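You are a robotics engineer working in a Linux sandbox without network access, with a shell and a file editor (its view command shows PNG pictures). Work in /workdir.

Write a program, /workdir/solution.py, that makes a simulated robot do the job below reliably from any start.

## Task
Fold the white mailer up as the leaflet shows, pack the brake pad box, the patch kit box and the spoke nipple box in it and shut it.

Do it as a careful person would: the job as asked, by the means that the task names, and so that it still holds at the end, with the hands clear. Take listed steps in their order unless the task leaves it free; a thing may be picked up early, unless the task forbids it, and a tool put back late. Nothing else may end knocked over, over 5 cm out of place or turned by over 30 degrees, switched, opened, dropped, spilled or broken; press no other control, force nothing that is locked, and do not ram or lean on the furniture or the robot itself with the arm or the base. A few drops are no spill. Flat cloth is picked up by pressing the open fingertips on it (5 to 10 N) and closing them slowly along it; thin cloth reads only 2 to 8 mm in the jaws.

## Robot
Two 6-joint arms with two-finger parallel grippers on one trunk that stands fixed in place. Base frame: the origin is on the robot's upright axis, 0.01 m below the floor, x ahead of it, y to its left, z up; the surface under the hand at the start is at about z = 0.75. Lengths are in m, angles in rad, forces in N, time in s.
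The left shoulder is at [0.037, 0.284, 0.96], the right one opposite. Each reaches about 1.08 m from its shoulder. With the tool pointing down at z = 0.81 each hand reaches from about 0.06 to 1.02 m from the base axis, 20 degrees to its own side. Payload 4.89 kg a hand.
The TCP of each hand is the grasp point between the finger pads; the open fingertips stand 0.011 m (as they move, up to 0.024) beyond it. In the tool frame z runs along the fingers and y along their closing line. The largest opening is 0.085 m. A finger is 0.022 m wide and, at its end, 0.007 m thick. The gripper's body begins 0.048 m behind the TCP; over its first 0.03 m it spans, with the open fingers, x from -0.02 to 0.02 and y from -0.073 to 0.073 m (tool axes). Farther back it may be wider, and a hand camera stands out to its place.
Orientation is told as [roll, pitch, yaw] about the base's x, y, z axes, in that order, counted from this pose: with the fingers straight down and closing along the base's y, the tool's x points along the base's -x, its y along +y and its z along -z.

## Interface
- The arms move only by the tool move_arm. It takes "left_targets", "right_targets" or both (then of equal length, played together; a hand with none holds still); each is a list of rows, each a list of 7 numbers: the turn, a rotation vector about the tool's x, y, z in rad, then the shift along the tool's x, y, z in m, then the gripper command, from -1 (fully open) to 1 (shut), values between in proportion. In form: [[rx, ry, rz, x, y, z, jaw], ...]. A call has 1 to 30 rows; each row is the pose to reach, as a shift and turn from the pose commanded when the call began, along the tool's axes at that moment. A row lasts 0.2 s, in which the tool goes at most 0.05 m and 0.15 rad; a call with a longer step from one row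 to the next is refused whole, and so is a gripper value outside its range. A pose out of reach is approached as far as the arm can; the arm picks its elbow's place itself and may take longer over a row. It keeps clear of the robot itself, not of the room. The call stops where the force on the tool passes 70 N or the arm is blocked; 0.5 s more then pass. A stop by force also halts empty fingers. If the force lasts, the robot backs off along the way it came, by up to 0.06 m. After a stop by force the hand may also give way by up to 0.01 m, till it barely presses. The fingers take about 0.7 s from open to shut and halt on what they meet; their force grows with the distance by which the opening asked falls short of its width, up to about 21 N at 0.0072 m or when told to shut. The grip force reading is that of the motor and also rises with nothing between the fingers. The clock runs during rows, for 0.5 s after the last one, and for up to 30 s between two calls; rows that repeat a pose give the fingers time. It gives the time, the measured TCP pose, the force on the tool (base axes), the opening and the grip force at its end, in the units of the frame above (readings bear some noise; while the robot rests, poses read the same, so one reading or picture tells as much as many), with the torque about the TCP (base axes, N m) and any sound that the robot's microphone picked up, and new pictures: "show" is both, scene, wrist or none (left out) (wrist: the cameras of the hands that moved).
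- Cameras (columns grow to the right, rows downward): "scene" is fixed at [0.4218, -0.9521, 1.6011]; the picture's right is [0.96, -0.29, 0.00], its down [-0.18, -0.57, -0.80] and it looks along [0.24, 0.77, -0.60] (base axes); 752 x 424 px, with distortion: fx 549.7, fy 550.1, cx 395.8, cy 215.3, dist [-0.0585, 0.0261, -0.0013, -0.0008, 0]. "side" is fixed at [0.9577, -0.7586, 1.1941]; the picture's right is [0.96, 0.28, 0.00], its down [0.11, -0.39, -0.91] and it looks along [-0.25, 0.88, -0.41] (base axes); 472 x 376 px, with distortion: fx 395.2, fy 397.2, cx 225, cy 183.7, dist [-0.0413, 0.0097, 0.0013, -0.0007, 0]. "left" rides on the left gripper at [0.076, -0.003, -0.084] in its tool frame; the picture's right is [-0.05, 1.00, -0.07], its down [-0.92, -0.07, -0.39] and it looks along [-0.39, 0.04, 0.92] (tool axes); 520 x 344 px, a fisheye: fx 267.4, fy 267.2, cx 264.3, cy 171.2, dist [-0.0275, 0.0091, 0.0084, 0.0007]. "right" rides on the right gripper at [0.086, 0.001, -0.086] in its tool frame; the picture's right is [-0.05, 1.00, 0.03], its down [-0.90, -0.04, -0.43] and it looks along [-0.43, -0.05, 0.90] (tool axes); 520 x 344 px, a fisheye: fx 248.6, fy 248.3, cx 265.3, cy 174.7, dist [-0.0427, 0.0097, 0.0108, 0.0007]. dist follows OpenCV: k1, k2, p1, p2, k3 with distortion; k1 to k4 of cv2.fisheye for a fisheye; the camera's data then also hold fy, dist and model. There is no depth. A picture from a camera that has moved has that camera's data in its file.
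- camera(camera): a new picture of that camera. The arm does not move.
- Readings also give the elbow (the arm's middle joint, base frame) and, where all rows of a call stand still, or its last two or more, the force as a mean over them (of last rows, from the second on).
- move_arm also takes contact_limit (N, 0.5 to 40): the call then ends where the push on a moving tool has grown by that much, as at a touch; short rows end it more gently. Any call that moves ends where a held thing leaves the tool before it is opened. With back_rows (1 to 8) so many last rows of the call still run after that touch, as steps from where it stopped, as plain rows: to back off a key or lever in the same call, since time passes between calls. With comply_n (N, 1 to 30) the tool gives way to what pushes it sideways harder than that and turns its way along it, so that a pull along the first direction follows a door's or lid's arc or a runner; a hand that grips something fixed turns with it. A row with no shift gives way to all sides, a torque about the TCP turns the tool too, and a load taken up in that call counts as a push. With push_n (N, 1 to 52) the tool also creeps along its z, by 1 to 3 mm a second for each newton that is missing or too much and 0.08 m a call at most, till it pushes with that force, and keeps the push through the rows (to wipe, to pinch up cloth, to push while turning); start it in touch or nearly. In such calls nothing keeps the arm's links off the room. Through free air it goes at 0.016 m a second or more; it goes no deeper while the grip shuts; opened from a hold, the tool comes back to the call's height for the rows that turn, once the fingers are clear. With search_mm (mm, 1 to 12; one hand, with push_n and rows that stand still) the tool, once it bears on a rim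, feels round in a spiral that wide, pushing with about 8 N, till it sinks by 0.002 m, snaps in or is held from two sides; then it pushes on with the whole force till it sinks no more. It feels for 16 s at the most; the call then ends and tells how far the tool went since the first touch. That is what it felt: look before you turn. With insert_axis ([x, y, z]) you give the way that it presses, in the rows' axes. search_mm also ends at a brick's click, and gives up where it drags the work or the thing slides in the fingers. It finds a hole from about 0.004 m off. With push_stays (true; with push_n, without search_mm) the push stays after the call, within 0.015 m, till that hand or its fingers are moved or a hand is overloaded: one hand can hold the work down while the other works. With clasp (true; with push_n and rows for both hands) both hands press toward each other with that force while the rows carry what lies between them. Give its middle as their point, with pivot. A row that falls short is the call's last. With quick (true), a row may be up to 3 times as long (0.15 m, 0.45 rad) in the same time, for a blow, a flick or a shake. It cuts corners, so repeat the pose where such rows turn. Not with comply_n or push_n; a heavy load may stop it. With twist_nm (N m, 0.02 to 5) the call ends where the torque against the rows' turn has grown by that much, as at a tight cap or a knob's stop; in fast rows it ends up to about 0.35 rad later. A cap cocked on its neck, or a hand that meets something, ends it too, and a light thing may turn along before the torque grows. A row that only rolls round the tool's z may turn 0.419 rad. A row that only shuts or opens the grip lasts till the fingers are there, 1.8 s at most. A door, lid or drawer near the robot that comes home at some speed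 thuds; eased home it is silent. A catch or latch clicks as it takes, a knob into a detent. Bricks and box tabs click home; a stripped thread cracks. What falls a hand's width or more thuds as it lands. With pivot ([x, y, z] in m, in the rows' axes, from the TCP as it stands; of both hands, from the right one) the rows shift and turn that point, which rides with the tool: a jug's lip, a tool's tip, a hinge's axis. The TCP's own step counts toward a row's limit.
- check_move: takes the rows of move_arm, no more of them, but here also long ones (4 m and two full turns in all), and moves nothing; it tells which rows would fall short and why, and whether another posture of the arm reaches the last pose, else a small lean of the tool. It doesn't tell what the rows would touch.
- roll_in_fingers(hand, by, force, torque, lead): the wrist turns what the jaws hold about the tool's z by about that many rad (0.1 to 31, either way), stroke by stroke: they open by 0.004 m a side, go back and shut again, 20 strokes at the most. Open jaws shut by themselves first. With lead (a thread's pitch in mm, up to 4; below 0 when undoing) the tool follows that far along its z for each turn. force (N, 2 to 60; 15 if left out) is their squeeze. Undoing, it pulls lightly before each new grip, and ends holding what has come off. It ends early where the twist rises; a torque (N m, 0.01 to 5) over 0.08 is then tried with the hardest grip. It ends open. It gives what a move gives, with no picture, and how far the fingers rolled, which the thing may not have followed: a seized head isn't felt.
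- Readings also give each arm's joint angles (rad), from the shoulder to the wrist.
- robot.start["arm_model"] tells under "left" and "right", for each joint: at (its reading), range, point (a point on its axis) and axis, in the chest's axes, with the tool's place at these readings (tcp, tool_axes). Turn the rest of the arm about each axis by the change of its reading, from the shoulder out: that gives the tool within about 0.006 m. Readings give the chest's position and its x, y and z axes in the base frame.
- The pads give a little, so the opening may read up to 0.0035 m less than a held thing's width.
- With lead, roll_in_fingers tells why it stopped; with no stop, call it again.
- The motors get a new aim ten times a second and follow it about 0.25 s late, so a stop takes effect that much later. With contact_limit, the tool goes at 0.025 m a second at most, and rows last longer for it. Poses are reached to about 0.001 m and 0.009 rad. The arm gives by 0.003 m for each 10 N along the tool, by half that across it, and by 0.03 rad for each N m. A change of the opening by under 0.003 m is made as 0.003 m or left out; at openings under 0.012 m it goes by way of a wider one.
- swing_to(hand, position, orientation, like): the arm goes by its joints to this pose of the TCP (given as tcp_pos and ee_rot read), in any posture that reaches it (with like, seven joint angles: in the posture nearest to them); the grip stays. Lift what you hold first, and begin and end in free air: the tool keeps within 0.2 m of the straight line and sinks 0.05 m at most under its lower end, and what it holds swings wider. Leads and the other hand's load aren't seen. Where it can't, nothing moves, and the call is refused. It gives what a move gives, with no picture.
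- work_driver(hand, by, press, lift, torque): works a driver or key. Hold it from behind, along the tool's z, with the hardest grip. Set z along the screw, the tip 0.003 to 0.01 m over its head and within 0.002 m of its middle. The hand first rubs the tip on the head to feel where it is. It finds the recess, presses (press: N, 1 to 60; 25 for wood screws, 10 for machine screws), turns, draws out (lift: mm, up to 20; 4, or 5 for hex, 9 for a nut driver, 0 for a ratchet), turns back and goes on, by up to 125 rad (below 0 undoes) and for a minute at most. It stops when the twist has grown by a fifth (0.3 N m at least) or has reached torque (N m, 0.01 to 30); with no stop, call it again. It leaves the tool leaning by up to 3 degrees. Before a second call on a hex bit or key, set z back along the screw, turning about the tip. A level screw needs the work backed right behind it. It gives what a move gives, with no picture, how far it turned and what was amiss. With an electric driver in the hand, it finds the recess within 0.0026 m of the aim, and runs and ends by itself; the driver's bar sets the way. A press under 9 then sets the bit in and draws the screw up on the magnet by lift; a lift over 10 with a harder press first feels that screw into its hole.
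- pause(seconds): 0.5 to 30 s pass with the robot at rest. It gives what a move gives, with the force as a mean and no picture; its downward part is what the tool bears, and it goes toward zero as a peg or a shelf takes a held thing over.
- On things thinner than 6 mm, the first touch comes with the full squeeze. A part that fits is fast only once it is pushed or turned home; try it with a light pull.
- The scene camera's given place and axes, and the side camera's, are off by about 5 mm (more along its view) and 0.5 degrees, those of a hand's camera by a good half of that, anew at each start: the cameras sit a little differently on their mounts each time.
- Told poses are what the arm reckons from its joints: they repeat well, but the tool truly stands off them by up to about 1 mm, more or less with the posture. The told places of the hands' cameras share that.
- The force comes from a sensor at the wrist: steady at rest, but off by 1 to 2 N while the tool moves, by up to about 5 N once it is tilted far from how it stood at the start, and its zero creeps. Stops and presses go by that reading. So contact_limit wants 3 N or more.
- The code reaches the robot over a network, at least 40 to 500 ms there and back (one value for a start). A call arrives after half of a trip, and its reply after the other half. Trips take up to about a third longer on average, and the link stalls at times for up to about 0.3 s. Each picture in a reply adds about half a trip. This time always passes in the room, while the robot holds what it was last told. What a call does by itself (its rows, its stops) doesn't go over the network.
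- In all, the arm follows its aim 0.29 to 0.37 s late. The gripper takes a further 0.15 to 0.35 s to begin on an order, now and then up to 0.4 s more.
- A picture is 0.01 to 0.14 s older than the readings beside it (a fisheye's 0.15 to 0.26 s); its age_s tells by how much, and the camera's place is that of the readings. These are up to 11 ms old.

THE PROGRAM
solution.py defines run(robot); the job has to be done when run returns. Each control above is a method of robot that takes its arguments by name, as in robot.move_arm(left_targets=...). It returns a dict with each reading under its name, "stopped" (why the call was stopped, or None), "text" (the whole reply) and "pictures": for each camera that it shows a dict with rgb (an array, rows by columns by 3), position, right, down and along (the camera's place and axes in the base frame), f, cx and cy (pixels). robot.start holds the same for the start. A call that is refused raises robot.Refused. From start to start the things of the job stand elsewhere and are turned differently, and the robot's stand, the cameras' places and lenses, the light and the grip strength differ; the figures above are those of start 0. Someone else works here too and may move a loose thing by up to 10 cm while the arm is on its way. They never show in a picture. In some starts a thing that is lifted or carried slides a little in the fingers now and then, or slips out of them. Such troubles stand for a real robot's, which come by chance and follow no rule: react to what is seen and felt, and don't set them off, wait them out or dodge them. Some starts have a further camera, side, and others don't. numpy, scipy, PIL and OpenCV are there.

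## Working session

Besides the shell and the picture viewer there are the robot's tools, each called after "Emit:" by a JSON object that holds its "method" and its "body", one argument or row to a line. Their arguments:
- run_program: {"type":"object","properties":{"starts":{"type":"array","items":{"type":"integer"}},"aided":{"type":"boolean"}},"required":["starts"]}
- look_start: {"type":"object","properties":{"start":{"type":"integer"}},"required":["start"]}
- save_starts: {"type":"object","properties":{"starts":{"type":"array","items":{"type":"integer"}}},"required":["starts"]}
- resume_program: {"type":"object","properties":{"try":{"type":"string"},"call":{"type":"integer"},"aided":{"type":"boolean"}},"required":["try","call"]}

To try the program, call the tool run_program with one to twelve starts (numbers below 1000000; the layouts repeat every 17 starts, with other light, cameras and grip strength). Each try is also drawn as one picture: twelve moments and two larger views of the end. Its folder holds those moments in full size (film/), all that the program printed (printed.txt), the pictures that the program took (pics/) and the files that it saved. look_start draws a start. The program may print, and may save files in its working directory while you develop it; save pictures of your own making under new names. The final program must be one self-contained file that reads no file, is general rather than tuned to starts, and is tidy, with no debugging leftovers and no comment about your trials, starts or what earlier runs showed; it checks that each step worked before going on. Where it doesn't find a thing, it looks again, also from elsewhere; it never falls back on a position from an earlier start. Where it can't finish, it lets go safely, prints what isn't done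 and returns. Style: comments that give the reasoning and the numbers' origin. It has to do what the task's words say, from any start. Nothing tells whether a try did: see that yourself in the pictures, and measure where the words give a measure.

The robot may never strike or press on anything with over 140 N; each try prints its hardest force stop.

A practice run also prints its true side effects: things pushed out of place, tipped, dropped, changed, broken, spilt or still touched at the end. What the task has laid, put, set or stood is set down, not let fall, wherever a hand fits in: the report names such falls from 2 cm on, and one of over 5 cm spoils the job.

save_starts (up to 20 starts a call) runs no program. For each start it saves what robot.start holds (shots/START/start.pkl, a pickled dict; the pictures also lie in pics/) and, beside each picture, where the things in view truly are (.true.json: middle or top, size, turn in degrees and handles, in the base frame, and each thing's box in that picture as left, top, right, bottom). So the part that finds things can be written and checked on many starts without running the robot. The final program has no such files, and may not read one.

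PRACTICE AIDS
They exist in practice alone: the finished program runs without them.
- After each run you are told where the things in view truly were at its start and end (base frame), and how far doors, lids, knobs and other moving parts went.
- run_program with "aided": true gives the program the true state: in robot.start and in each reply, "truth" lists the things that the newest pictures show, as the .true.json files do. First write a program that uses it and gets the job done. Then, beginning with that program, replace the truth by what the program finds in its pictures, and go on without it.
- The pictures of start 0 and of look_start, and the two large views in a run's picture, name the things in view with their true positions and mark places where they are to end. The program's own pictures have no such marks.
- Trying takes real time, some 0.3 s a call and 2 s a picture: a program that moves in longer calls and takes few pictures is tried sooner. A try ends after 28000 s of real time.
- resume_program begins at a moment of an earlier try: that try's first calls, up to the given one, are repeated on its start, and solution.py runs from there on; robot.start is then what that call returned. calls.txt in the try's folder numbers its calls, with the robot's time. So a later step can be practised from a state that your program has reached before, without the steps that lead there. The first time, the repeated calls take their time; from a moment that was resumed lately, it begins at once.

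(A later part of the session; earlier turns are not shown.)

```bash
cd /workdir && sed -n 420,700p src/d_job.py
```

```text
        return self.spot(s, names, view)

    def survey(self, names):
        """Looks over the table from one place after another until these cartons are found."""
        places = list(product(((20, 290), (-20, 40), (150, 290), (-90, 290), (20, 420)), SIDE))
        while missing := [name for name in names if not self.cartons[name]]:
            if not places:
                raise GiveUp("the " + " and the ".join(missing) + " can't be found")
            (x, y), s = places.pop(0)
            # Beside the mailer the places go by the base's axes, however the mailer is turned.
            frame = self.arms.frame.T if y > 100 else np.eye(3)
            pose = frame @ vec(x, s * y, 260), frame @ tool(s), 85
            if self.arms.reaches(s, [pose]):
                self.arms.go(s, [self.arms.pose(s, 70 * UP), pose], within=40)
                self.spot(s, missing)
                self.park(s, (vec(-40, s * 200, 260), *pose[1:]))

    def grasp_pose(self, s, name):
        """A pose astride the carton's width that is in reach and has room, or None.

        The wrist leans 8 degrees toward the camera, which later keeps it off the open lid.
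        """
        carton = self.cartons[name]
        x, y, turn = self.local(carton)
        others = [carton_parts(other) for other in self.cartons.values() if other and other != carton]
        obstacles = np.vstack([self.outline(parts) for parts in (mailer_parts(self.mailer), *others)])
        swing = (s * turn + 120) % 180 - 120        # camera to the front or to the outside
        for extra, near in product((0, -180 * np.sign(swing)), (8, 0)):
            pose = vec(x, y, 4.5), tool(s, near=near, swing=swing + extra), carton["width"] + 14
            way = [(pose[0] + height * UP, *pose[1:]) for height in span(95, 0, 20)]
            if not any(touches(step, obstacles) for step in way) and self.arms.reaches(s, way):
                return pose
        return None

    def squeeze(self, s, width):
        """Closes on a carton with 3 to 7 N, since these cartons may cave in from 10 N on.

        The force grows by 3 to 6 N per mm. That takes steps finer than the jaws make, so
        each goes by way of a wider opening.
        """
        gap = width + 1
        while gap > width - 5:
            self.arms.move(s, [self.arms.pose(s, gap=gap + 4.5)] * 3 + [self.arms.pose(s, gap=gap)], hold=2)
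            force = self.arms.reading[SIDE[s] + "_grip_force"]
            if force >= 3.3:
                return True
            gap -= (6.5 - force) / 6
        return False

    def pick(self, s, name):
        """Takes hold of a carton, looking again from close by since it may have been moved."""
        arms = self.arms
        for height, drift in ((95, np.inf), (28, 20), (0, 6)):
            pose = self.grasp_pose(s, name)
            if pose is None or np.linalg.norm((pose[0] - arms.tip(s))[:2]) > drift:
                return False
            if height:
                arms.go(s, [(pose[0] + height * UP, *pose[1:])], within=height / 15)
                if not self.spot(s, [name]):
                    return False
        arms.feel(s, [pose])
        return arms.tip(s)[2] < 9 and self.squeeze(s, self.cartons[name]["width"])

    def place(self, s, name, side, room):
        """Carries the held carton in over the side wall and sets it down by touch.

        side: LEFT, RIGHT or 0 for the middle; room: how far from the middle its inner edge
        is to lie. The hand is too wide to stand near a wall, so there it leans 20 degrees
        toward the middle and sets the carton on that edge.
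        """
        arms, width = self.arms, self.cartons[name]["width"]
        tip, axes, gap = arms.pose(s)
        square = tool(s, near=np.degrees(np.arccos(min(1, -axes[2, 2]))))
        path = [(tip + 30 * UP, axes, gap)]
        if tip[0] > 0:                              # round the lid's wing
            path += [(vec(tip[0], s * max(s * tip[1], 255), 35), axes, gap),
                     (vec(0, s * 255, 35), square, gap)]
        path += [(vec(0, s * 160, 90), square, gap), (vec(2, 0, 90), square, gap)]
        if arms.move(s, path, step=25, hold=1, laden=True):
            return
        arms.anchor(s)
        held = find_carton(self.view(s), self.whites[s], name, lambda _: self.mailer["z"] + 90 - tip[2])
        lean = about(X, 20 * side)
        goal = vec(2, side * room, 3) + lean @ vec(0, side * width / 2, tip[2])
        if not arms.move(s, [(goal + 80 * UP, lean @ square, gap)], laden=True):
            arms.move(s, [(goal - 1.5 * UP, lean @ square, gap)], step=5, laden=True, contact_limit=3.5)

    def release(self, s):
        """Opens the jaws just enough to come free, and rises."""
        arms = self.arms
        arms.grip(s, min(arms.pose(s)[2] + 7, 85))
        rise = max(98 - arms.pose(s)[0][2], 0) * UP
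        arms.go(s, [arms.pose(s, 0.2 * rise), arms.pose(s, rise)], step=15, within=40)

    def stow(self, name, side, room):
        """Brings one carton into the tray, whatever happens to it on the way."""
        s = None
        for _ in range(9):
            if not self.cartons[name]:
                self.survey([name])
            carton = self.cartons[name]
            nearer = LEFT if self.local(carton)[1] > 0 else RIGHT
            if s and (s != nearer or self.inside(carton)):
                self.park(s)
            if self.inside(carton):
                return
            s = nearer
            if self.pick(s, name):
                self.place(s, name, side, room)
            self.release(s)
            over_tray = np.abs(self.arms.tip(s)[:2]).max() < 90
            if not (self.inspect if over_tray else self.spot)(s, [name]):
                self.park(s)
        raise GiveUp(f"packing the {name} didn't work")

    def pack(self):
        self.survey(list(CARTONS))
        # The outer two leave room for the last carton and a finger on either side of it.
        room = list(self.cartons.values())[-1]["width"] / 2 + 11.5
        for name, side in zip(CARTONS, (LEFT, RIGHT, 0)):
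            self.stow(name, side, room)


class Shutter(Bench):
    """Steps 6 and 7 of the leaflet: wings and flap bent, lid shut with the flap inside."""

    @staticmethod
    def on_lid(opening, point):
        """A point given from the lid's hinge, x out of its top and z along it, with the lid
        open by this angle."""
        return vec(56.8, 0, 66.6) + about(Y, opening - 90) @ point

    def opening(self):
        return 180 - self.mailer["back"] - self.mailer["lid"]

    def flap_grip(self, s, opening, angle, gap=0):
        tip = self.on_lid(opening, vec(0, s * 25, 109.5) + about(Y, -angle) @ (15 * UP))
        return tip, about(Y, opening - 90 - angle) @ tool(s, out=30, spin=90), gap

    def bend_flap(self, s):
        """Bends the flap by 120 degrees only: its spring against the front wall is all that
        keeps the lid shut. The lid tips back meanwhile to keep the wrist off the table."""
        arms, opening = self.arms, self.opening()
        start = self.flap_grip(s, opening, self.mailer["flap"], 40)
        arms.go(s, [arms.pose(s, 90 * UP), backed(start, 75)], within=5)
        arms.go(s, [start])
        arms.grip(s, 0)
        arms.move(s, [self.flap_grip(s, opening + (128 - opening) * a / 120, a)
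                      for a in span(self.mailer["flap"], 120, 7)], hold=3)
        arms.move(s, [self.flap_grip(s, 128 - 38 * k, 120 - 54 * k) for k in span(0, 1, 0.12)])
        arms.grip(s, 30)
        arms.go(s, [backed(arms.pose(s), 65)], within=40)
        self.look(s, {"lid": (-30, -8, 10), "flap": (0, 63, 90)})

    def bend_wing(self, s, attempt):
        """Turns a wing inward by its tip, then folds it onto the lid between the jaws."""
        arms, name = self.arms, SIDE[s] + " wing"
        lid = about(Y, self.opening() - 90)
        crease = self.on_lid(self.opening(), vec(0, s * 82.1, 48))
        out, inward, axes, gap = s * Y, -lid[:, 0], lid @ tool(s, out=62, spin=90), 42

        def way(angle):
            return out * cos(angle) + inward * sin(angle)

        def pinching(angle, gap=0):
            return crease + 15 * way(angle), about(np.cross(out, inward), angle) @ axes, gap

        def pushing(angle):             # the back of the front finger on the wing's outside
            return crease + 42 * way(angle) - 1.5 * way(angle + 90) - (gap / 2 + 7) * inward + 5 * out, axes, gap

        def astride(depth, gap):        # the rear finger stays on the lid's outside
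            return crease - depth * out + (gap / 2 - 3) * inward, axes, gap

        arms.go(s, [(vec(40, s * 220, 200), tool(s, out=50, spin=90), 40)], within=40)
        if self.mailer[name] < 30:
            arms.go(s, [backed(pinching(0, 40), 75), pinching(0, 40)])
            arms.grip(s, 0)
            arms.move(s, [pinching(a) for a in span(0, 85, 7)], hold=2)
            arms.move(s, [pinching(a) for a in span(85, 48, 7)])
            arms.grip(s, 30)
            arms.go(s, [backed(pinching(48, 30), 65)], within=40)
        arms.go(s, [backed(pushing(20), 30), pushing(25)])
        arms.move(s, [pushing(a) for a in span(30, 95, 7)])
        # A last gap of 15 mm bends it by 163 degrees, from which it springs back to square.
        arms.move(s, [astride(*p) for p in ((15, 40), (28, 36), (36, 26), (38, 15 - 5 * attempt))],
                  step=5, hold=4)
        arms.move(s, [astride(38, gap)], step=4, hold=1)
        arms.go(s, [backed(astride(38, gap), 90)], step=10, within=40)
        self.look(s, {"lid": (-30, self.mailer["lid"], 10), name: (0, 91, 108)})

    def close_lid(self, s):
        """Forks the corner of lid and flap with open jaws. The rear finger lowers the lid, and
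        the front one tucks the flap under, so that its tip clears the front wall."""
        arms, gap = self.arms, 52

        def lid_point(opening, setback):
            return self.on_lid(opening, vec(1.5, s * 25, 109.5 - setback))

        def pressing(opening, setback, near=0, gap=gap):
            tip = lid_point(opening, setback) - gap / 2 * vec(cos(near), 0, sin(near))
            return tip, tool(s, near=near, spin=90), gap

        def forking(opening, angle):    # the front finger 28 mm down the flap
            across, _, along = about(Y, -angle) @ vec(1.5, 0, 28) - 1.5 * X
            slant = np.degrees(np.arcsin(-across / gap))
            return pressing(opening, gap * cos(slant) - along, slant - opening)

        opening = self.opening()
        start = pressing(opening + 5, 13, gap=85)
        arms.go(s, [arms.pose(s, 70 * UP), backed(start, 90), start])
        arms.move(s, [pressing(a, np.interp(a, (38, 85), (26, 13)), np.interp(a, (38, 70), (-9, 0)), 85)
                      for a in span(opening, 38, 5)])
        arms.move(s, [pressing(38, 26, -9, g) for g in span(85, gap, 5)], hold=1)
        # The tip passes the wall with the lid 31 degrees open, if bent by more than 106.
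        arms.move(s, [forking(38, a) for a in span(self.mailer["flap"], 116, 4)])
        arms.move(s, [forking(a, np.interp(a, (19, 26), (108, 116))) for a in span(38, 19, 2)])
        arms.move(s, [pressing(19, 20)], step=5)
        arms.feel(s, [pressing(a, 20) for a in span(19, -4, 2)], limit=8)
        arms.wait(5)
        arms.go(s, [arms.pose(s, 20 * UP)], step=3, within=40)
        arms.go(s, [arms.pose(s, 50 * UP)], within=40)

    def shut(self):
        def flap_poses(s):
            return [backed(self.flap_grip(s, 100, 0), 75), self.flap_grip(s, 128, 120),
                    backed(self.flap_grip(s, 90, 66), 65)]

        first = self.handy(flap_poses, LEFT)
        for s in (first, -first):
            self.hold_front(-s)
            self.look(s, {"lid": (-30, self.mailer["lid"], 15)})
            insist("bending the flap", lambda _: self.bend_flap(s), lambda: self.mailer["flap"] > 45)
            insist(f"bending the {SIDE[s]} wing", lambda attempt: self.bend_wing(s, attempt),
                   lambda: self.mailer[SIDE[s] + " wing"] > 87)
            self.let_go(-s, 35)
            self.look(-s)
        s = self.handy(lambda s: [(vec(45, s * 25, 250), tool(s, spin=90), 85)], LEFT)
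        # Two fingertips on the side wall's outer edge hold the box and leave the lid its way.
        self.pin(-s, (vec(0, -s * 96, 72), tool(-s, out=30, spin=90), 75), 14)
        self.close_lid(s)
        self.let_go(-s)
        self.park(-s)
        self.look(s, {"lid": (0, 90, 93), "flap": (45, 88, 110)})
        if self.opening() > 4:
            raise GiveUp("the lid doesn't stay shut")


class Job(Folder, Packer, Shutter):
    def withdraw(self):
        """Lets go of everything and raises both hands."""
        for s in SIDE:
            self.arms.anchor(s)
            self.arms.grip(s, min(self.arms.gap(s) + 15, 85))
            self.arms.feel(s, [backed(self.arms.pose(s), 100)], limit=20)


def run(robot):
    job = Job(robot)
    steps = [("finding the mailer", job.find_blank), ("folding it", job.fold_tray),
             ("packing it", job.pack), ("shutting it", job.shut)]
    for index, (_, step) in enumerate(steps):
        try:
            step()
        except (GiveUp, robot.Refused) as reason:
            print(f"Stopped, because {reason}. Not done:", ", ".join(name for name, _ in steps[index:]))
            job.withdraw()
            return
    print("The mailer is folded, packed and shut.")
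```

```bash
cd /workdir && cat src/b_view.py; cat mk.py; ls src; cat src/h*.py; cat ed.py; cat lg; cat last.sh
```

```text
# ---------------------------------------------------------------- seeing

class View:
    """One picture of a hand's fisheye camera, prepared for matching edges."""

    BINS = 12                   # directions of edges, 15 degrees apart

    def __init__(self, picture, hand, mount, blocks):
        self.picture, self.hand, self.mount = picture, hand, mount
        self.rgb = np.ascontiguousarray(picture["rgb"][..., :3], np.uint8)
        # Logarithms make contrast independent of exposure. Hue counts for more than
        # brightness, since wood grain and shadows change only the latter.
        r, g, b = np.log(self.rgb.astype(np.float32) + 20).transpose(2, 0, 1)
        self.tones = np.dstack([(r + g + b) / 3, 1.5 * (r - g), 1.5 * ((r + g) / 2 - b)])
        covered = (cv2.blur(self.rgb.max(2), (5, 5)) < 8).astype(np.uint8)   # beyond the lens
        for block in blocks:
            ahead = block[(block - self.eye()[0]) @ self.eye()[1][:, 2] > 5]
            if len(ahead):
                outline = cv2.convexHull(self.project(ahead).astype(np.int32))
                cv2.fillConvexPoly(covered, outline, 1)
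        covered[[0, -1]] = covered[:, [0, -1]] = 1
        self.clear = cv2.dilate(covered, np.ones((7, 7), np.uint8)) == 0
        self.maps = {}

    def eye(self, mount=None):
        """The camera's place and axes, corrected by its mount's shift and turn."""
        mount = self.mount if mount is None else mount
        axes = np.array([self.picture[k] for k in ("right", "down", "along")], float).T
        place = 1000 * np.array(self.picture["position"]) + axes @ mount[:3]
        return place, axes @ about(mount[3:], 1)

    def project(self, points, mount=None):
        place, axes = self.eye(mount)
        local, p = (points - place) @ axes, self.picture
        radius = np.hypot(local[..., 0], local[..., 1]) + 1e-9
        angle = np.arctan2(radius, local[..., 2])
        scale = angle * np.polyval([*p["dist"][3::-1], 1], np.minimum(angle, 1.5) ** 2) / radius
        return local[..., :2] * scale[..., None] * (p["f"], p["fy"]) + (p["cx"], p["cy"])

    def ground(self, pixel, height):
        """Where a pixel's ray meets a level plane, and how many mm a pixel spans there."""
        p, (place, axes) = self.picture, self.eye()
        way = (np.asarray(pixel) - (p["cx"], p["cy"])) / (p["f"], p["fy"])
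        angle = radius = np.hypot(*way) + 1e-9
        for _ in range(5):
            angle = radius / np.polyval([*p["dist"][3::-1], 1], angle ** 2)
        ray = axes @ vec(*way * np.sin(angle) / radius, np.cos(angle))
        distance = (height - place[2]) / min(ray[2], -0.01)
        return place + distance * ray, distance / p["f"]

    def cell(self, pixels):
        rows, columns = self.clear.shape
        return (np.clip(np.rint(pixels[..., 1]), 0, rows - 1).astype(int),
                np.clip(np.rint(pixels[..., 0]), 0, columns - 1).astype(int))

    def unhidden(self, parts, points):
        """Which of the parts' edge points should show."""
        place, free = self.eye()[0], telling(parts)
        for slab, axes, origin in parts.values():
            inverse = np.linalg.inv(axes)
            free[free] = ~slab.hides(inverse @ (place - origin), (points[free] - origin) @ inverse.T)
        return free

    def edge_map(self, slack):
        """For each direction and pixel: how surely such an edge runs within slack pixels."""
        if slack in self.maps:
            return self.maps[slack]
        layers = []
        if slack == 0:
            u, v = np.meshgrid(*[np.arange(-7, 8)] * 2)
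            for angle in np.arange(self.BINS) * 180 / self.BINS:
                along, across = u * cos(angle) + v * sin(angle), v * cos(angle) - u * sin(angle)
                kernel = across * np.exp(-across ** 2 / 2 - along ** 2 / 18)
                slope = cv2.filter2D(self.tones, -1, kernel / (kernel * across).sum())
                layers.append(np.sqrt((slope ** 2).sum(2)))
            strongest = np.max(layers, axis=0)
            # An edge counts as far as it stands out from the noise and from its surroundings.
            level = 0.006 + np.median(strongest[self.clear]) + cv2.blur(strongest, (11, 11))
            layers = [(g / (strongest + 1e-9)) ** 2 * g ** 3 / (g ** 3 + level ** 3) for g in layers]
        else:
            disc = cv2.getStructuringElement(cv2.MORPH_ELLIPSE, (2 * slack + 1,) * 2)
            for layer in self.edge_map(0):
                near = cv2.GaussianBlur(cv2.dilate(layer, disc), (0, 0), slack / 2)
                layers.append(near - cv2.blur(near, (41, 41)) - 0.1)   # less what chance gives
        self.maps[slack] = np.array(layers, np.float32) * self.clear
        return self.maps[slack]

    def support(self, points, seconds, slack):
        """For each point of an edge: above 0 if the picture shows it, below if not."""
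        pixels = self.project(points)
        way = self.project(seconds) - pixels
        bins = np.rint(np.arctan2(way[..., 1], way[..., 0]) / np.pi * self.BINS).astype(int)
        return self.edge_map(slack)[(bins % self.BINS, *self.cell(pixels))]

    def crossings(self, pixels, normals, reach):
        """The edges that cross each pixel's normal: their offsets and weights."""
        offsets = np.arange(-reach - 2, reach + 3)
        tangents = normals[:, ::-1] * (1, -1)
        profile = 0
        for along in range(-3, 4):
            grid = (pixels + along * tangents)[:, None] + offsets[:, None] * normals[:, None]
            profile += cv2.remap(self.tones, grid.astype(np.float32), None, cv2.INTER_LINEAR,
                                 borderMode=cv2.BORDER_REPLICATE) / 7
        slope = np.linalg.norm(profile[:, 2:] - profile[:, :-2], axis=2) / 2
        before, peak, after = slope[:, :-2], slope[:, 1:-1], slope[:, 2:]
        found = (peak > before) & (peak >= after)
        shift = found * (after - before) / np.maximum(2 * (2 * peak - before - after), 1e-9)
        level = 0.012 + 0.3 * slope.max(1, keepdims=True)
        return offsets[2:-2] + shift, found * peak ** 3 / (peak ** 3 + level ** 3)


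def match(views, parts, slack=1):
    """How well the pictures bear out these parts' edges: the sum and the number of points."""
    points, seconds = edges_of(parts)
    total = count = 0
    for view in views:
        free = view.unhidden(parts, points)
        support = view.support(points[free], seconds[free], slack)
        total, count = total + support.sum(), count + np.count_nonzero(support)
    return total, count


def search(views, shape, state, reach, step, turns, bonus=None):
    """A shape's best place on a grid round its present one, for the given turns about z."""
    shifts = np.array(list(product(span(-reach, reach, step), span(-reach, reach, step), [0])))
    best, slack = (-np.inf,), int(np.ceil(step / 2.5))
    for yaw in state["yaw"] + turns:
        parts = shape({**state, "yaw": yaw})
        points, seconds = edges_of(parts)
        scores = 0
        for view in views:
            chosen = np.flatnonzero(view.unhidden(parts, points))[::len(points) // 400 + 1]
            scores += view.support(points[chosen] + shifts[:, None],
                                   seconds[chosen] + shifts[:, None], slack).sum(1)
            if bonus:
                scores += bonus(parts, shifts)
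        best = max(best, (scores.max(), *shifts[scores.argmax(), :2], yaw))
    return {**state, "x": state["x"] + best[1], "y": state["y"] + best[2], "yaw": best[3]}


def refine(views, shape, state, spreads, widths=(3, 2, 1.3, 1), calibrate=False):
    """Draws a shape's edges onto the nearest ones in the pictures, by least squares.

    spreads: the entries of the state that may change, and by about how much.
    widths: how near, in pixels, an edge has to be to count, round by round.
    calibrate: also correct the cameras' mounts, which are off by about 3 mm and 0.3 degrees.
    """
    prior, state, keys = state, dict(state), list(spreads)
    mounts = {view.hand: view.mount for view in views} if calibrate else {}
    stiffness = np.array([*spreads.values(), *[3, 3, 3, 0.3, 0.3, 0.3] * len(mounts)]) ** -2.0
    for width in widths:
        parts = shape(state)
        points, seconds = edges_of(parts)
        nudged = [edges_of(shape({**state, key: state[key] + 0.1}))[0] for key in keys]
        slopes, offsets, weights = [], [], []
        for view in views:
            free = view.unhidden(parts, points) & view.clear[view.cell(view.project(points))]
            if not free.any():
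                continue
            pixels = view.project(points[free])
            normals = (view.project(seconds[free]) - pixels)[:, ::-1] * (-1, 1)
            normals /= np.linalg.norm(normals, axis=1, keepdims=True) + 1e-9
            moved = [view.project(p[free]) for p in nudged]
            moved += [view.project(points[free], mount + nudge) if hand == view.hand else pixels
                      for hand, mount in mounts.items() for nudge in 0.1 * np.eye(6)]
            slopes.append(((np.array(moved) - pixels) * normals).sum(2).T / 0.1)
            offset, weight = view.crossings(pixels, normals, int(3 * width) + 2)
            offsets.append(offset)
            weights.append(weight)
        if not slopes:
            break
        slopes, offsets, weights = map(np.vstack, (slopes, offsets, weights))
        strayed = np.hstack([[state[key] - prior[key] for key in keys], *mounts.values()])
        change = np.zeros(len(stiffness))
        for _ in range(12):
            pull = weights * np.exp(-0.5 * ((offsets - (slopes @ change)[:, None]) / width) ** 2)
            total = pull.sum(1) + 1e-9
            aim = (pull * offsets).sum(1) / total
            trust = total / (total + 0.3) / (2 * width) ** 2
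            change = np.linalg.solve((slopes.T * trust) @ slopes + np.diag(stiffness),
                                     slopes.T @ (trust * aim) - stiffness * strayed)
        for key, value in zip(keys, change):
            state[key] += value
        for mount, value in zip(mounts.values(), change[len(keys):].reshape(-1, 6)):
            mount += value
    return state


def quality(views, parts):
    """The mean support of the edges in view: about 0.5 for a true fit, under 0.2 for a false one."""
    total, count = match(views, parts)
    return total / (count + 10)


def track_mailer(views, state, ranges):
    """The mailer's state from its expected one, or None if it isn't seen.

    ranges: the folds that were just worked, each with the least and greatest angle to try.
    """
    spreads = {name: 6 if name in ranges else 2 for name in PANELS if name != "floor"}
    spreads.update(x=6, y=6, yaw=3)
    fits = []
    # First where it should be; then as far off as someone may have moved it.
    for reach, step, turn in ((12, 3, 4), (120, 6, 36)):
        fit = search(views, mailer_parts, state, reach, step, span(-turn, turn, step / 3))
        for _, (name, ends) in product(range(2), ranges.items()):
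            fit = max(({**fit, name: angle} for angle in span(*ends, 3)),
                      key=lambda trial: match(views, mailer_parts(trial), 2)[0])
        fit = refine(views, mailer_parts, fit, spreads)
        fits.append((quality(views, mailer_parts(fit)), fit))
        if fits[-1][0] > 0.33:
            break
    grade, fit = max(fits, key=lambda pair: pair[0])
    return fit if grade > 0.22 else None


# For each carton: its hue and the band round it in degrees, the least saturation, and its
# usual length and width. Red has wood and orange cloth for neighbours, so its limits are tight.
CARTONS = {"brake pad box": (355, 24, 0.4, 82, 41),
           "patch kit box": (135, 35, 0.25, 70, 42),
           "spoke nipple box": (220, 35, 0.25, 55, 40)}


def carton_parts(state):
    """A carton lying flat, as its coloured part and the part under its white stripe."""
    axes = about(UP, state["yaw"]) * (state["length"], state["width"], state["height"])
    middle = vec(state["x"], state["y"], state["z"] + state["height"] / 2)
    return {"colour": (CUBE, axes * (1, 0.66, 1), middle - 0.17 * axes[:, 1]),
            "stripe": (CUBE, axes * (1, 0.34, 1), middle + 0.33 * axes[:, 1])}


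def find_carton(view, white, name, level, known=None):
    """A carton's state, or None.

    white: the card's colour; level(point): the height it lies at; known: its last state.
    """
    hue, band, least, length, width = CARTONS[name]
    smooth = cv2.GaussianBlur(view.rgb, (0, 0), 1)
    hsv = cv2.cvtColor((smooth / white).astype(np.float32), cv2.COLOR_RGB2HSV)
    off_hue = np.abs((hsv[..., 0] - hue + 180) % 360 - 180)
    coloured = (off_hue < band) & (hsv[..., 1] > least) & (smooth.max(2) > 20) & view.clear
    top = np.array(list(product(span(-0.4, 0.4, 0.2), (-0.3, 0, 0.3), [0.5])))

    def painted(parts, shifts):
        """How much more of the colour lies where it belongs than on the stripe, 0 to 1."""
        colour, stripe = (coloured[view.cell(view.project(top @ axes.T + origin + shifts[:, None]))]
                          for _, axes, origin in parts.values())
        return colour.mean(1) - stripe.mean(1)

    def stretched(fit, end, by):
        return {**fit, "length": fit["length"] + by, "x": fit["x"] + end * by / 2 * cos(fit["yaw"]),
                "y": fit["y"] + end * by / 2 * sin(fit["yaw"])}

    blobs = cv2.morphologyEx(coloured.astype(np.uint8), cv2.MORPH_CLOSE, np.ones((5, 5), np.uint8))
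    _, _, stats, centres = cv2.connectedComponentsWithStats(blobs)
    # Glare can wash the colour out, so the last known place is tried whatever its colour.
    seeds = [search([view], carton_parts, known, 6, 2, span(-4, 4, 2))] if known else []
    for blob in 1 + np.argsort(-stats[1:, cv2.CC_STAT_AREA])[:4]:
        point, scale = view.ground(centres[blob], level(None) + 16)
        if scale < 3 and 150 < stats[blob, cv2.CC_STAT_AREA] * scale ** 2 < 6000:
            seed = dict(known or dict(length=length, width=width),
                        x=point[0], y=point[1], z=level(point), yaw=0, height=16)
            seeds.append(search([view], carton_parts, seed, 36, 3, np.arange(0, 360, 6),
                                lambda parts, shifts: 40 * painted(parts, shifts)))
    fits, spreads = [(0.4, None)], dict(x=5, y=5, yaw=5, length=5, width=2.5, height=1)
    for seed in seeds:
        fit = refine([view], carton_parts, {**seed, "height": 16}, spreads)
        # An end's upper and lower edges are easily taken for each other, so try along the way.
        for end in (1, -1):
            fit = max((stretched({**fit, "height": 16}, end, by) for by in span(-10, 10, 1)),
                      key=lambda trial: match([view], carton_parts(trial))[0])
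        fit = refine([view], carton_parts, fit, spreads, widths=(1.3, 1))
        parts = carton_parts(fit)
        grade = quality([view], parts)
        if grade > 0.27 and abs(fit["length"] / length - 1) < 0.15 and abs(fit["width"] / width - 1) < 0.15:
            fits.append((grade + 0.3 * painted(parts, np.zeros((1, 3)))[0], fit))
    return max(fits, key=lambda pair: pair[0])[1]


# usage: mk.py final | mk.py T|V [run call "code"]
import sys,pickle,py_compile
src=''.join(open(f'src/{f}.py').read() for f in('a_geom','b_view','c_arms','d_job'))
if sys.argv[1]!='final':
    dv=open('dv.py').read(); ts=dv[dv.index('def truestate'):]
    src+=f"\nUSE_TRUTH={sys.argv[1]=='T'}; OFFSET=0; RESUME=None\n"+open('harness.py').read().replace('#TRUESTATE',ts)
    if len(sys.argv)>4:
        n=int(sys.argv[3]); src+=f"OFFSET={n}; RESUME={pickle.load(open(f'runs/{sys.argv[2]}/states.pkl','rb'))[n]!r}\n"
    if len(sys.argv)>2: src+="def main(robot):\n    j=Job(robot); a=j.arms\n"+''.join('    '+l+'\n' for l in sys.argv[-1].split('\n'))
open('solution.py','w').write(src); py_compile.compile('solution.py',doraise=True)
a_geom.py
b_view.py
c_arms.py
d_job.py
def sub(f,a,b):
    f={'a':'src/a_geom.py','b':'src/b_view.py','c':'src/c_arms.py','d':'src/d_job.py','h':'harness.py'}.get(f,f)
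    s=open(f).read(); assert s.count(a)==1,(f,a,s.count(a)); open(f,'w').write(s.replace(a,b))
#!/bin/sh
# lg run_start from [to] : log lines between call numbers, compacted
awk -v a=${2:-0} -v b=${3:-9999} 'match($0,/^\[[0-9]+/){n=substr($0,2,RLENGTH-1)+0} n>=a&&n<=b' runs/$1/log.txt | grep -v -E "^\[[0-9|]+\] (park|withdraw)[^=]*$" | sed 's/  */ /g; s/\[ /[/g; s/|[0-9]*\]/]/; s/STOP the force on the tool changed by as much/TOUCH/' | cut -c1-${W:-200}
d=$(ls -dt runs/* | sed -n ${1:-1}p); echo $d; cut -c1-${W:-230} $d/log.txt | sed 's/  */ /g; s/\[ /[/g'cat: 'src/h*.py': No such file or directory
```

```bash
cd /workdir; ls; cat kin.py; cat t8.py
```

```text
__pycache__
base.py
base2.py
camlib.py
dv.py
e.py
ed.py
fake.py
harness.py
kin.py
last.sh
lastpics.py
lg
mk.py
mk.sh
old
pics
reach0.py
runs
shots
show.py
solution.py
src
start0
steps.py
t1.py
t10.py
t2.py
t3.py
t4.py
t5.py
t6.py
t7.py
t8.py
t9.py
v
import numpy as np
def ik(h,p,R):
    """UR posture of the start. returns q(6), points (shoulder, elbow, P4out, P4, W), reach"""
    s=1 if h=='right' else -1
    B=np.array([.06,-.42*s,.96]); z=R[:,2]; W=p-.242*z
    d=W-B; r=np.hypot(d[0],d[1]); a=np.arctan2(d[1],d[0])-s*np.arcsin(min(1,.127/r))
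    e=np.array([np.cos(a),np.sin(a),0]); n=s*np.array([-e[1],e[0],0]); k=np.array([0,0,1.])
    a5=-(z@k)*e+(z@e)*k; a5/=np.linalg.norm(a5)
    q5=np.arccos(np.clip(z@n,-1,1))
    P4=W-.1*a5; u=(P4-B)@e; v=(P4-B)@k; D=np.hypot(u,v)
    q3=np.arccos(np.clip((D*D-.425**2-.392**2)/(2*.425*.392),-1,1))
    q2=np.arctan2(u,v)-np.arctan2(.392*np.sin(q3),.425+.392*np.cos(q3))
    q4=q2+q3+np.arctan2(a5@k,a5@e)
    x0=-a5; q6=s*np.arctan2(np.cross(x0,R[:,0])@z,x0@R[:,0])
    El=B+.425*(np.sin(q2)*e+np.cos(q2)*k)
    return np.array([s*a,q2,q3,q4,q5,q6]),dict(S=B+.138*n,E2=El+.138*n,E=El,P3=P4-.127*n,P4=P4,W=W),D
if __name__=='__main__':
    from scipy.spatial.transform import Rotation as Rot
    R0=np.diag([-1.,1,-1])
    print(ik('left',np.array([0.4997, 0.0412, 1.0702]),Rot.from_euler('xyz',[0.009, -1.166, -1.583]).as_matrix()@R0)[0],[0.051, 0.072, 2.126, 2.309, 0.408, -1.452])
    print(ik('right',np.array([0.4997, -0.1497, 0.9498]),Rot.from_euler('xyz',[0.0, -0.003, -1.566]).as_matrix()@R0)[0],[0.29, 0.131, 1.944, 2.075, 1.574, 1.855])
    print(ik('right',np.array([0.8118,0.0304,0.8295]),Rot.from_euler('xyz',[0,10,15],degrees=True).as_matrix()@R0)[2])
from dv import *
def load(run): return pickle.load(open(f'runs/{run}/pics.pkl','rb'))
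def V(p): return View(p['pic'],p['hand'],p['mount'],p['blocks'])
if __name__=='__main__':
    ims=[]
    for run,n in (('031_start1',27),('031_start1',63),('031_start2',30),('031_start3',36)):
        p=[p for p in load(run) if p['n']==n][0]; v=V(p)
        z=p['mailer']['z']+(85 if n==36 else 0)
        f=find_carton(v,p['white'],'brake pad box',lambda _:z); print(f,p['white'])
        ims.append(draw(v,f and carton_parts(f),1.3,(0,255,0)))
    sheet(ims,2)
```

```bash
cd /workdir && cat harness.py; cat dv.py; cat t10.py; ls runs | tail -20
```

```text
# ======== development harness
import pickle,builtins,sys,time as _time
np.set_printoptions(precision=1,suppress=True,linewidth=200)
_log=open('log.txt','w')
def log(*a): builtins.print(*a,file=_log,flush=True)
LONG={'front':'front wall','back':'back wall','lid':'lid','flap':'tuck flap'}
for _h in SIDE.values(): LONG.update({_h+' front ear':_h+' front ear',_h+' back ear':_h+' back ear',_h+' wing':_h+' lid wing',_h+' outer':_h+' outer wall',_h+' top':_h+' wall top',_h+' inner':_h+' inner wall'})
def sh(k): return {'front':'F','back':'B','lid':'Lid','flap':'T'}.get(k) or ''.join(w[0] for w in k.split()[:-1])+k.split()[-1][0].upper()
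FLAT={**{k:0. for k in PANELS},'x':550.,'y':0.,'z':741.,'yaw':0.}
#TRUESTATE
class Spy:
    def __init__(o,r): o.r=r; o.start=r.start; o.Refused=r.Refused; o.n=OFFSET; o.T={}; o.old={}; o.pics=[]; o.states={}; o.upd(r.start)
    def upd(o,r):
        o.seen=[t['name'] for t in r.get('truth') or []]; o.T.update({t['name']:t for t in r.get('truth') or []})
    def __getattr__(o,k):
        def f(**kw):
            j=o.job; o.states[o.n]=pickle.dumps((j.mailer,j.mounts,j.whites,j.cartons,j.arms.aims))
            r=getattr(o.r,k)(**kw); o.n+=1
            if k!='check_move': o.upd(r)
            return r
        return f
    def changes(o):
        a=o.job.arms; d={sh(k):round(o.T['white mailer '+v]['now']) for k,v in LONG.items() if 'white mailer '+v in o.seen}
        out=[f'{k}={v}' for k,v in d.items() if abs(o.old.get(k,0)-v)>1]; o.old.update({k:v for k,v in d.items() if abs(o.old.get(k,0)-v)>1})
        for k in('white mailer',*CARTONS):
            if k in o.seen:
                t=o.T[k]; v=vec(*np.array(t['centre'])*1000,t['yaw'],t['tilt'])
                if k in o.old and np.abs(v-o.old[k]).max()>1.5: out.append(f"{k[:5]}={np.round(a.frame.T@(v[:3]-a.origin)).astype(int)}{(v[3]-o.job.mailer['yaw']+90*(k!='white mailer'))%180-90:.0f}/{v[4]:.0f}"); o.old[k]=v
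                o.old.setdefault(k,v)
        return ' '.join(out)
def where():
    f=sys._getframe(2)
    while f.f_code.co_name in('go','feel','grip','press','_move','look','spot','view','_look'): f=f.f_back
    return f'{f.f_code.co_name}:{f.f_lineno}'
_m=Arms.move
def _move(a,s,*p,**k):
    r=_m(a,s,*p,**k)
    log(f"[{SPY.n}|{a.reading['time']:.0f}] {where()} {SIDE[s][0]}{a.tip(s)} F{a.force(s)} g{a.gap(s):.1f}/{a.reading[SIDE[s]+'_grip_force']:.0f}",SPY.changes(),a.reading.get('heard') or '',('TOUCH' if 'changed by as much' in a.reading['text'] else 'STOP '+a.reading['text'][a.reading['text'].find('stopped'):].split('\n')[0][:130]) if r else '')
    return r
Arms.move=_move
_v=Bench.view
def _view(j,s):
    v=_v(j,s); v.index=len(SPY.pics); SPY.pics.append(dict(n=SPY.n,tag=where(),hand=s,pic=v.picture,blocks=j.arms.blocks(s),truth=dict(SPY.T),seen=SPY.seen,mount=j.mounts[s],white=j.whites.get(s),mailer=dict(j.mailer))); return v
Bench.view=_view
_t=track_mailer
def track_mailer(views,state,ranges,*more):
    t0=_time.time(); fit=_t(views,state,ranges,*more); SPY.pics[-1].update(prior=state,ranges=ranges,fit=fit,views=[v.index for v in views])
    msg=f"  LOOK {SPY.n} {where()} {_time.time()-t0:.0f}s "+(f"q{quality(views,mailer_parts(fit)):.2f} "+' '.join(f'{sh(k)}={fit[k]:.0f}' for k in ranges)+f" d{vec(*[fit[k]-state[k] for k in('x','y','yaw')])}" if fit else 'NONE')
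    if SPY.seen:
        tr=truestate(SPY.T,state['z'],fit or state,SPY.seen); SPY.pics[-1]['true']=tr
        if fit: msg+=f" ERR{vec(*[fit[k]-tr[k] for k in('x','y','yaw')])} "+' '.join(f'{sh(k)}:{fit[k]:.0f}/{tr[k]:.0f}' for k in LONG if abs(fit[k]-tr[k])>2.5)
        if USE_TRUTH and (not fit or np.hypot(fit['x']-tr['x'],fit['y']-tr['y'])>4 or abs(fit['yaw']-tr['yaw'])>2 or any(abs(fit[k]-tr[k])>10 for k in ranges)): fit=tr; msg+=' VISIONFAIL'
    log(msg); return fit
_c=find_carton
def find_carton(view,white,name,level,*more):
    fit=_c(view,white,name,level,*more); K=('x','y','yaw','length','width'); j=SPY.job
    msg=f"  SPOT {SPY.n} {name[:5]} "+(f"{vec(*j.local(fit),fit['length'],fit['width'])}" if fit else 'NONE')
    if name in SPY.seen:
        t=SPY.T[name]; c=np.array(t['centre'])*1000; tr=dict(x=c[0],y=c[1],z=level(c),yaw=t['yaw'],length=t['size'][0]*1000,width=t['size'][1]*1000,height=16)
        if fit: e=vec(*[fit[k]-tr[k] for k in K]); e[2]=(e[2]+90)%180-90; msg+=f' ERR{e}'
        else: msg+=f' true {vec(*j.local(tr))}'
        if fit and np.abs(e).max()>5: msg+=' VISIONOFF'
    elif fit: msg+=' NOTSEEN'
    log(msg); return fit
_J=Job.__init__
def _init(j,r):
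    _J(j,r); r.job=j
    if RESUME:
        m,j.mounts,j.whites,j.cartons,j.arms.aims=pickle.loads(RESUME); j.adopt(m)
Job.__init__=_init
_run=run
def run(robot):
    global SPY
    SPY=Spy(robot)
    try: main(SPY)
    finally: pickle.dump(SPY.pics,open('pics.pkl','wb')); pickle.dump(SPY.states,open('states.pkl','wb'))
def main(robot): _run(robot)
import sys,glob,json,pickle,time
for f in ('a_geom','b_view'): exec(compile(open(f'/workdir/src/{f}.py').read(),f,'exec'))
np.set_printoptions(precision=1,suppress=True,linewidth=200)
R0=np.diag([-1.,1,-1])
def tiplen(gap): return 24.0-56.9+np.sqrt(57.15**2-(gap/2-5.0)**2)
def blocks(st,own):
    out=[]
    for s,h in SIDE.items():
        g=st[h+'_finger_gap']*1000; R=Rotation.from_euler('xyz',st[h+'_ee_rot']).as_matrix()@R0
        tip=np.array(st[h+'_tcp_pos'])*1000+R[:,2]*tiplen(g)
        B=[]
        for f in(1,-1):
            B+=[((-12,12),(f*g/2,f*(g/2+9)),(0,40)),((-15,15),(f*g/2,f*(g/2+22)),(36,50)),((-20,20),(f*(g/4),f*(g/2+38)),(46,66)),((-21,21),(0,f*74),(62,100))]
        if s!=own: B+=[((-58,105),(-45,45),(100,150)),((-60,60),(-60,60),(150,330))]
        for xs,ys,zs in B: out.append(tip+np.array(list(product(*[np.linspace(*a,3) for a in(xs,ys,zs)])))*(1,1,-1)@R.T)
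    return out
def draw(view,parts,sc=2,col=(255,0,0)):
    im=view.rgb.copy(); im[~view.clear]=im[~view.clear]//2+(0,0,60)
    im=cv2.resize(im,None,fx=sc,fy=sc,interpolation=cv2.INTER_CUBIC)
    if parts:
        P,Q=edges_of(parts); f=view.unhidden(parts,P)
        for u,v in (view.project(P[f])+.5)*sc-.5:
            if abs(u)<5000 and abs(v)<5000: cv2.circle(im,(int(round(u)),int(round(v))),1 if sc>=2 else 0,col,-1)
    return im
def sheet(ims,cols,name='v/a.png'):
    ims=list(ims); h=max(i.shape[0] for i in ims); w=max(i.shape[1] for i in ims)
    o=np.zeros((h*((len(ims)+cols-1)//cols),w*cols,3),np.uint8)
    for k,i in enumerate(ims): o[k//cols*h:k//cols*h+i.shape[0],k%cols*w:k%cols*w+i.shape[1]]=i
    cv2.imwrite('/workdir/'+name,o[...,::-1])
FLAT={**{k:0. for k in PANELS},'x':550.,'y':0.,'z':741.,'yaw':0.}
LONG={'front':'front wall','back':'back wall','lid':'lid','flap':'tuck flap'}
for h in SIDE.values(): LONG.update({h+' front ear':h+' front ear',h+' back ear':h+' back ear',h+' wing':h+' lid wing',h+' outer':h+' outer wall',h+' top':h+' wall top',h+' inner':h+' inner wall'})
def truestate(T,z,prior=None,seen=None):
    from scipy.optimize import least_squares
    st=dict(prior or FLAT); st['z']=z
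    T={k:v for k,v in T.items() if seen is None or k in seen}
    got={k:T['white mailer '+v] for k,v in LONG.items() if 'white mailer '+v in T}
    for k,t in got.items(): st[k]=t['now']
    m=T.get('white mailer')
    if m: st.update(x=m['centre'][0]*1000,y=m['centre'][1]*1000,yaw=m['yaw']+90)
    def res(v):
        P=mailer_parts({**st,'x':v[0],'y':v[1],'yaw':v[2]}); r=[(v[0]-st['x']),(v[1]-st['y']),(v[2]-st['yaw'])]
        for k,t in got.items():
            par=PANELS[k][0]
            if par!='floor' and (par not in got or (PANELS[par][0]!='floor' and PANELS[par][0] not in got)): continue
            c=PANELS[k][1]+X*(174.85 if 'wing' in k else 89.6 if 'back e' in k else -89.7 if 'front e' in k else 0)
            r+=list((P[k][1]@c+P[k][2]-np.array(t['pivot'])*1000)[:2])
        return r
    st['x'],st['y'],st['yaw']=least_squares(res,[st['x'],st['y'],st['yaw']]).x
    return st
from t8 import *
ims=[]
for a in sys.argv[1:]:
    run,n=a.split(':'); p=[p for p in load(run) if p['n']==int(n)][0]; v=V(p)
    ims.append(draw(v,p.get('fit') and mailer_parts(p['fit']),1.3 if len(sys.argv)<6 else 1,(0,255,0)))
sheet(ims,2 if len(ims)<5 else 3)
025_start0
026_start0
027_start10
027_start13
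027_start6
028_start6
029_start0
030_start0
031_start1
031_start2
031_start3
032_start0
032_start10
032_start14
032_start6
032_start7
032_start9
033_start9
034_start9
035_start6
```

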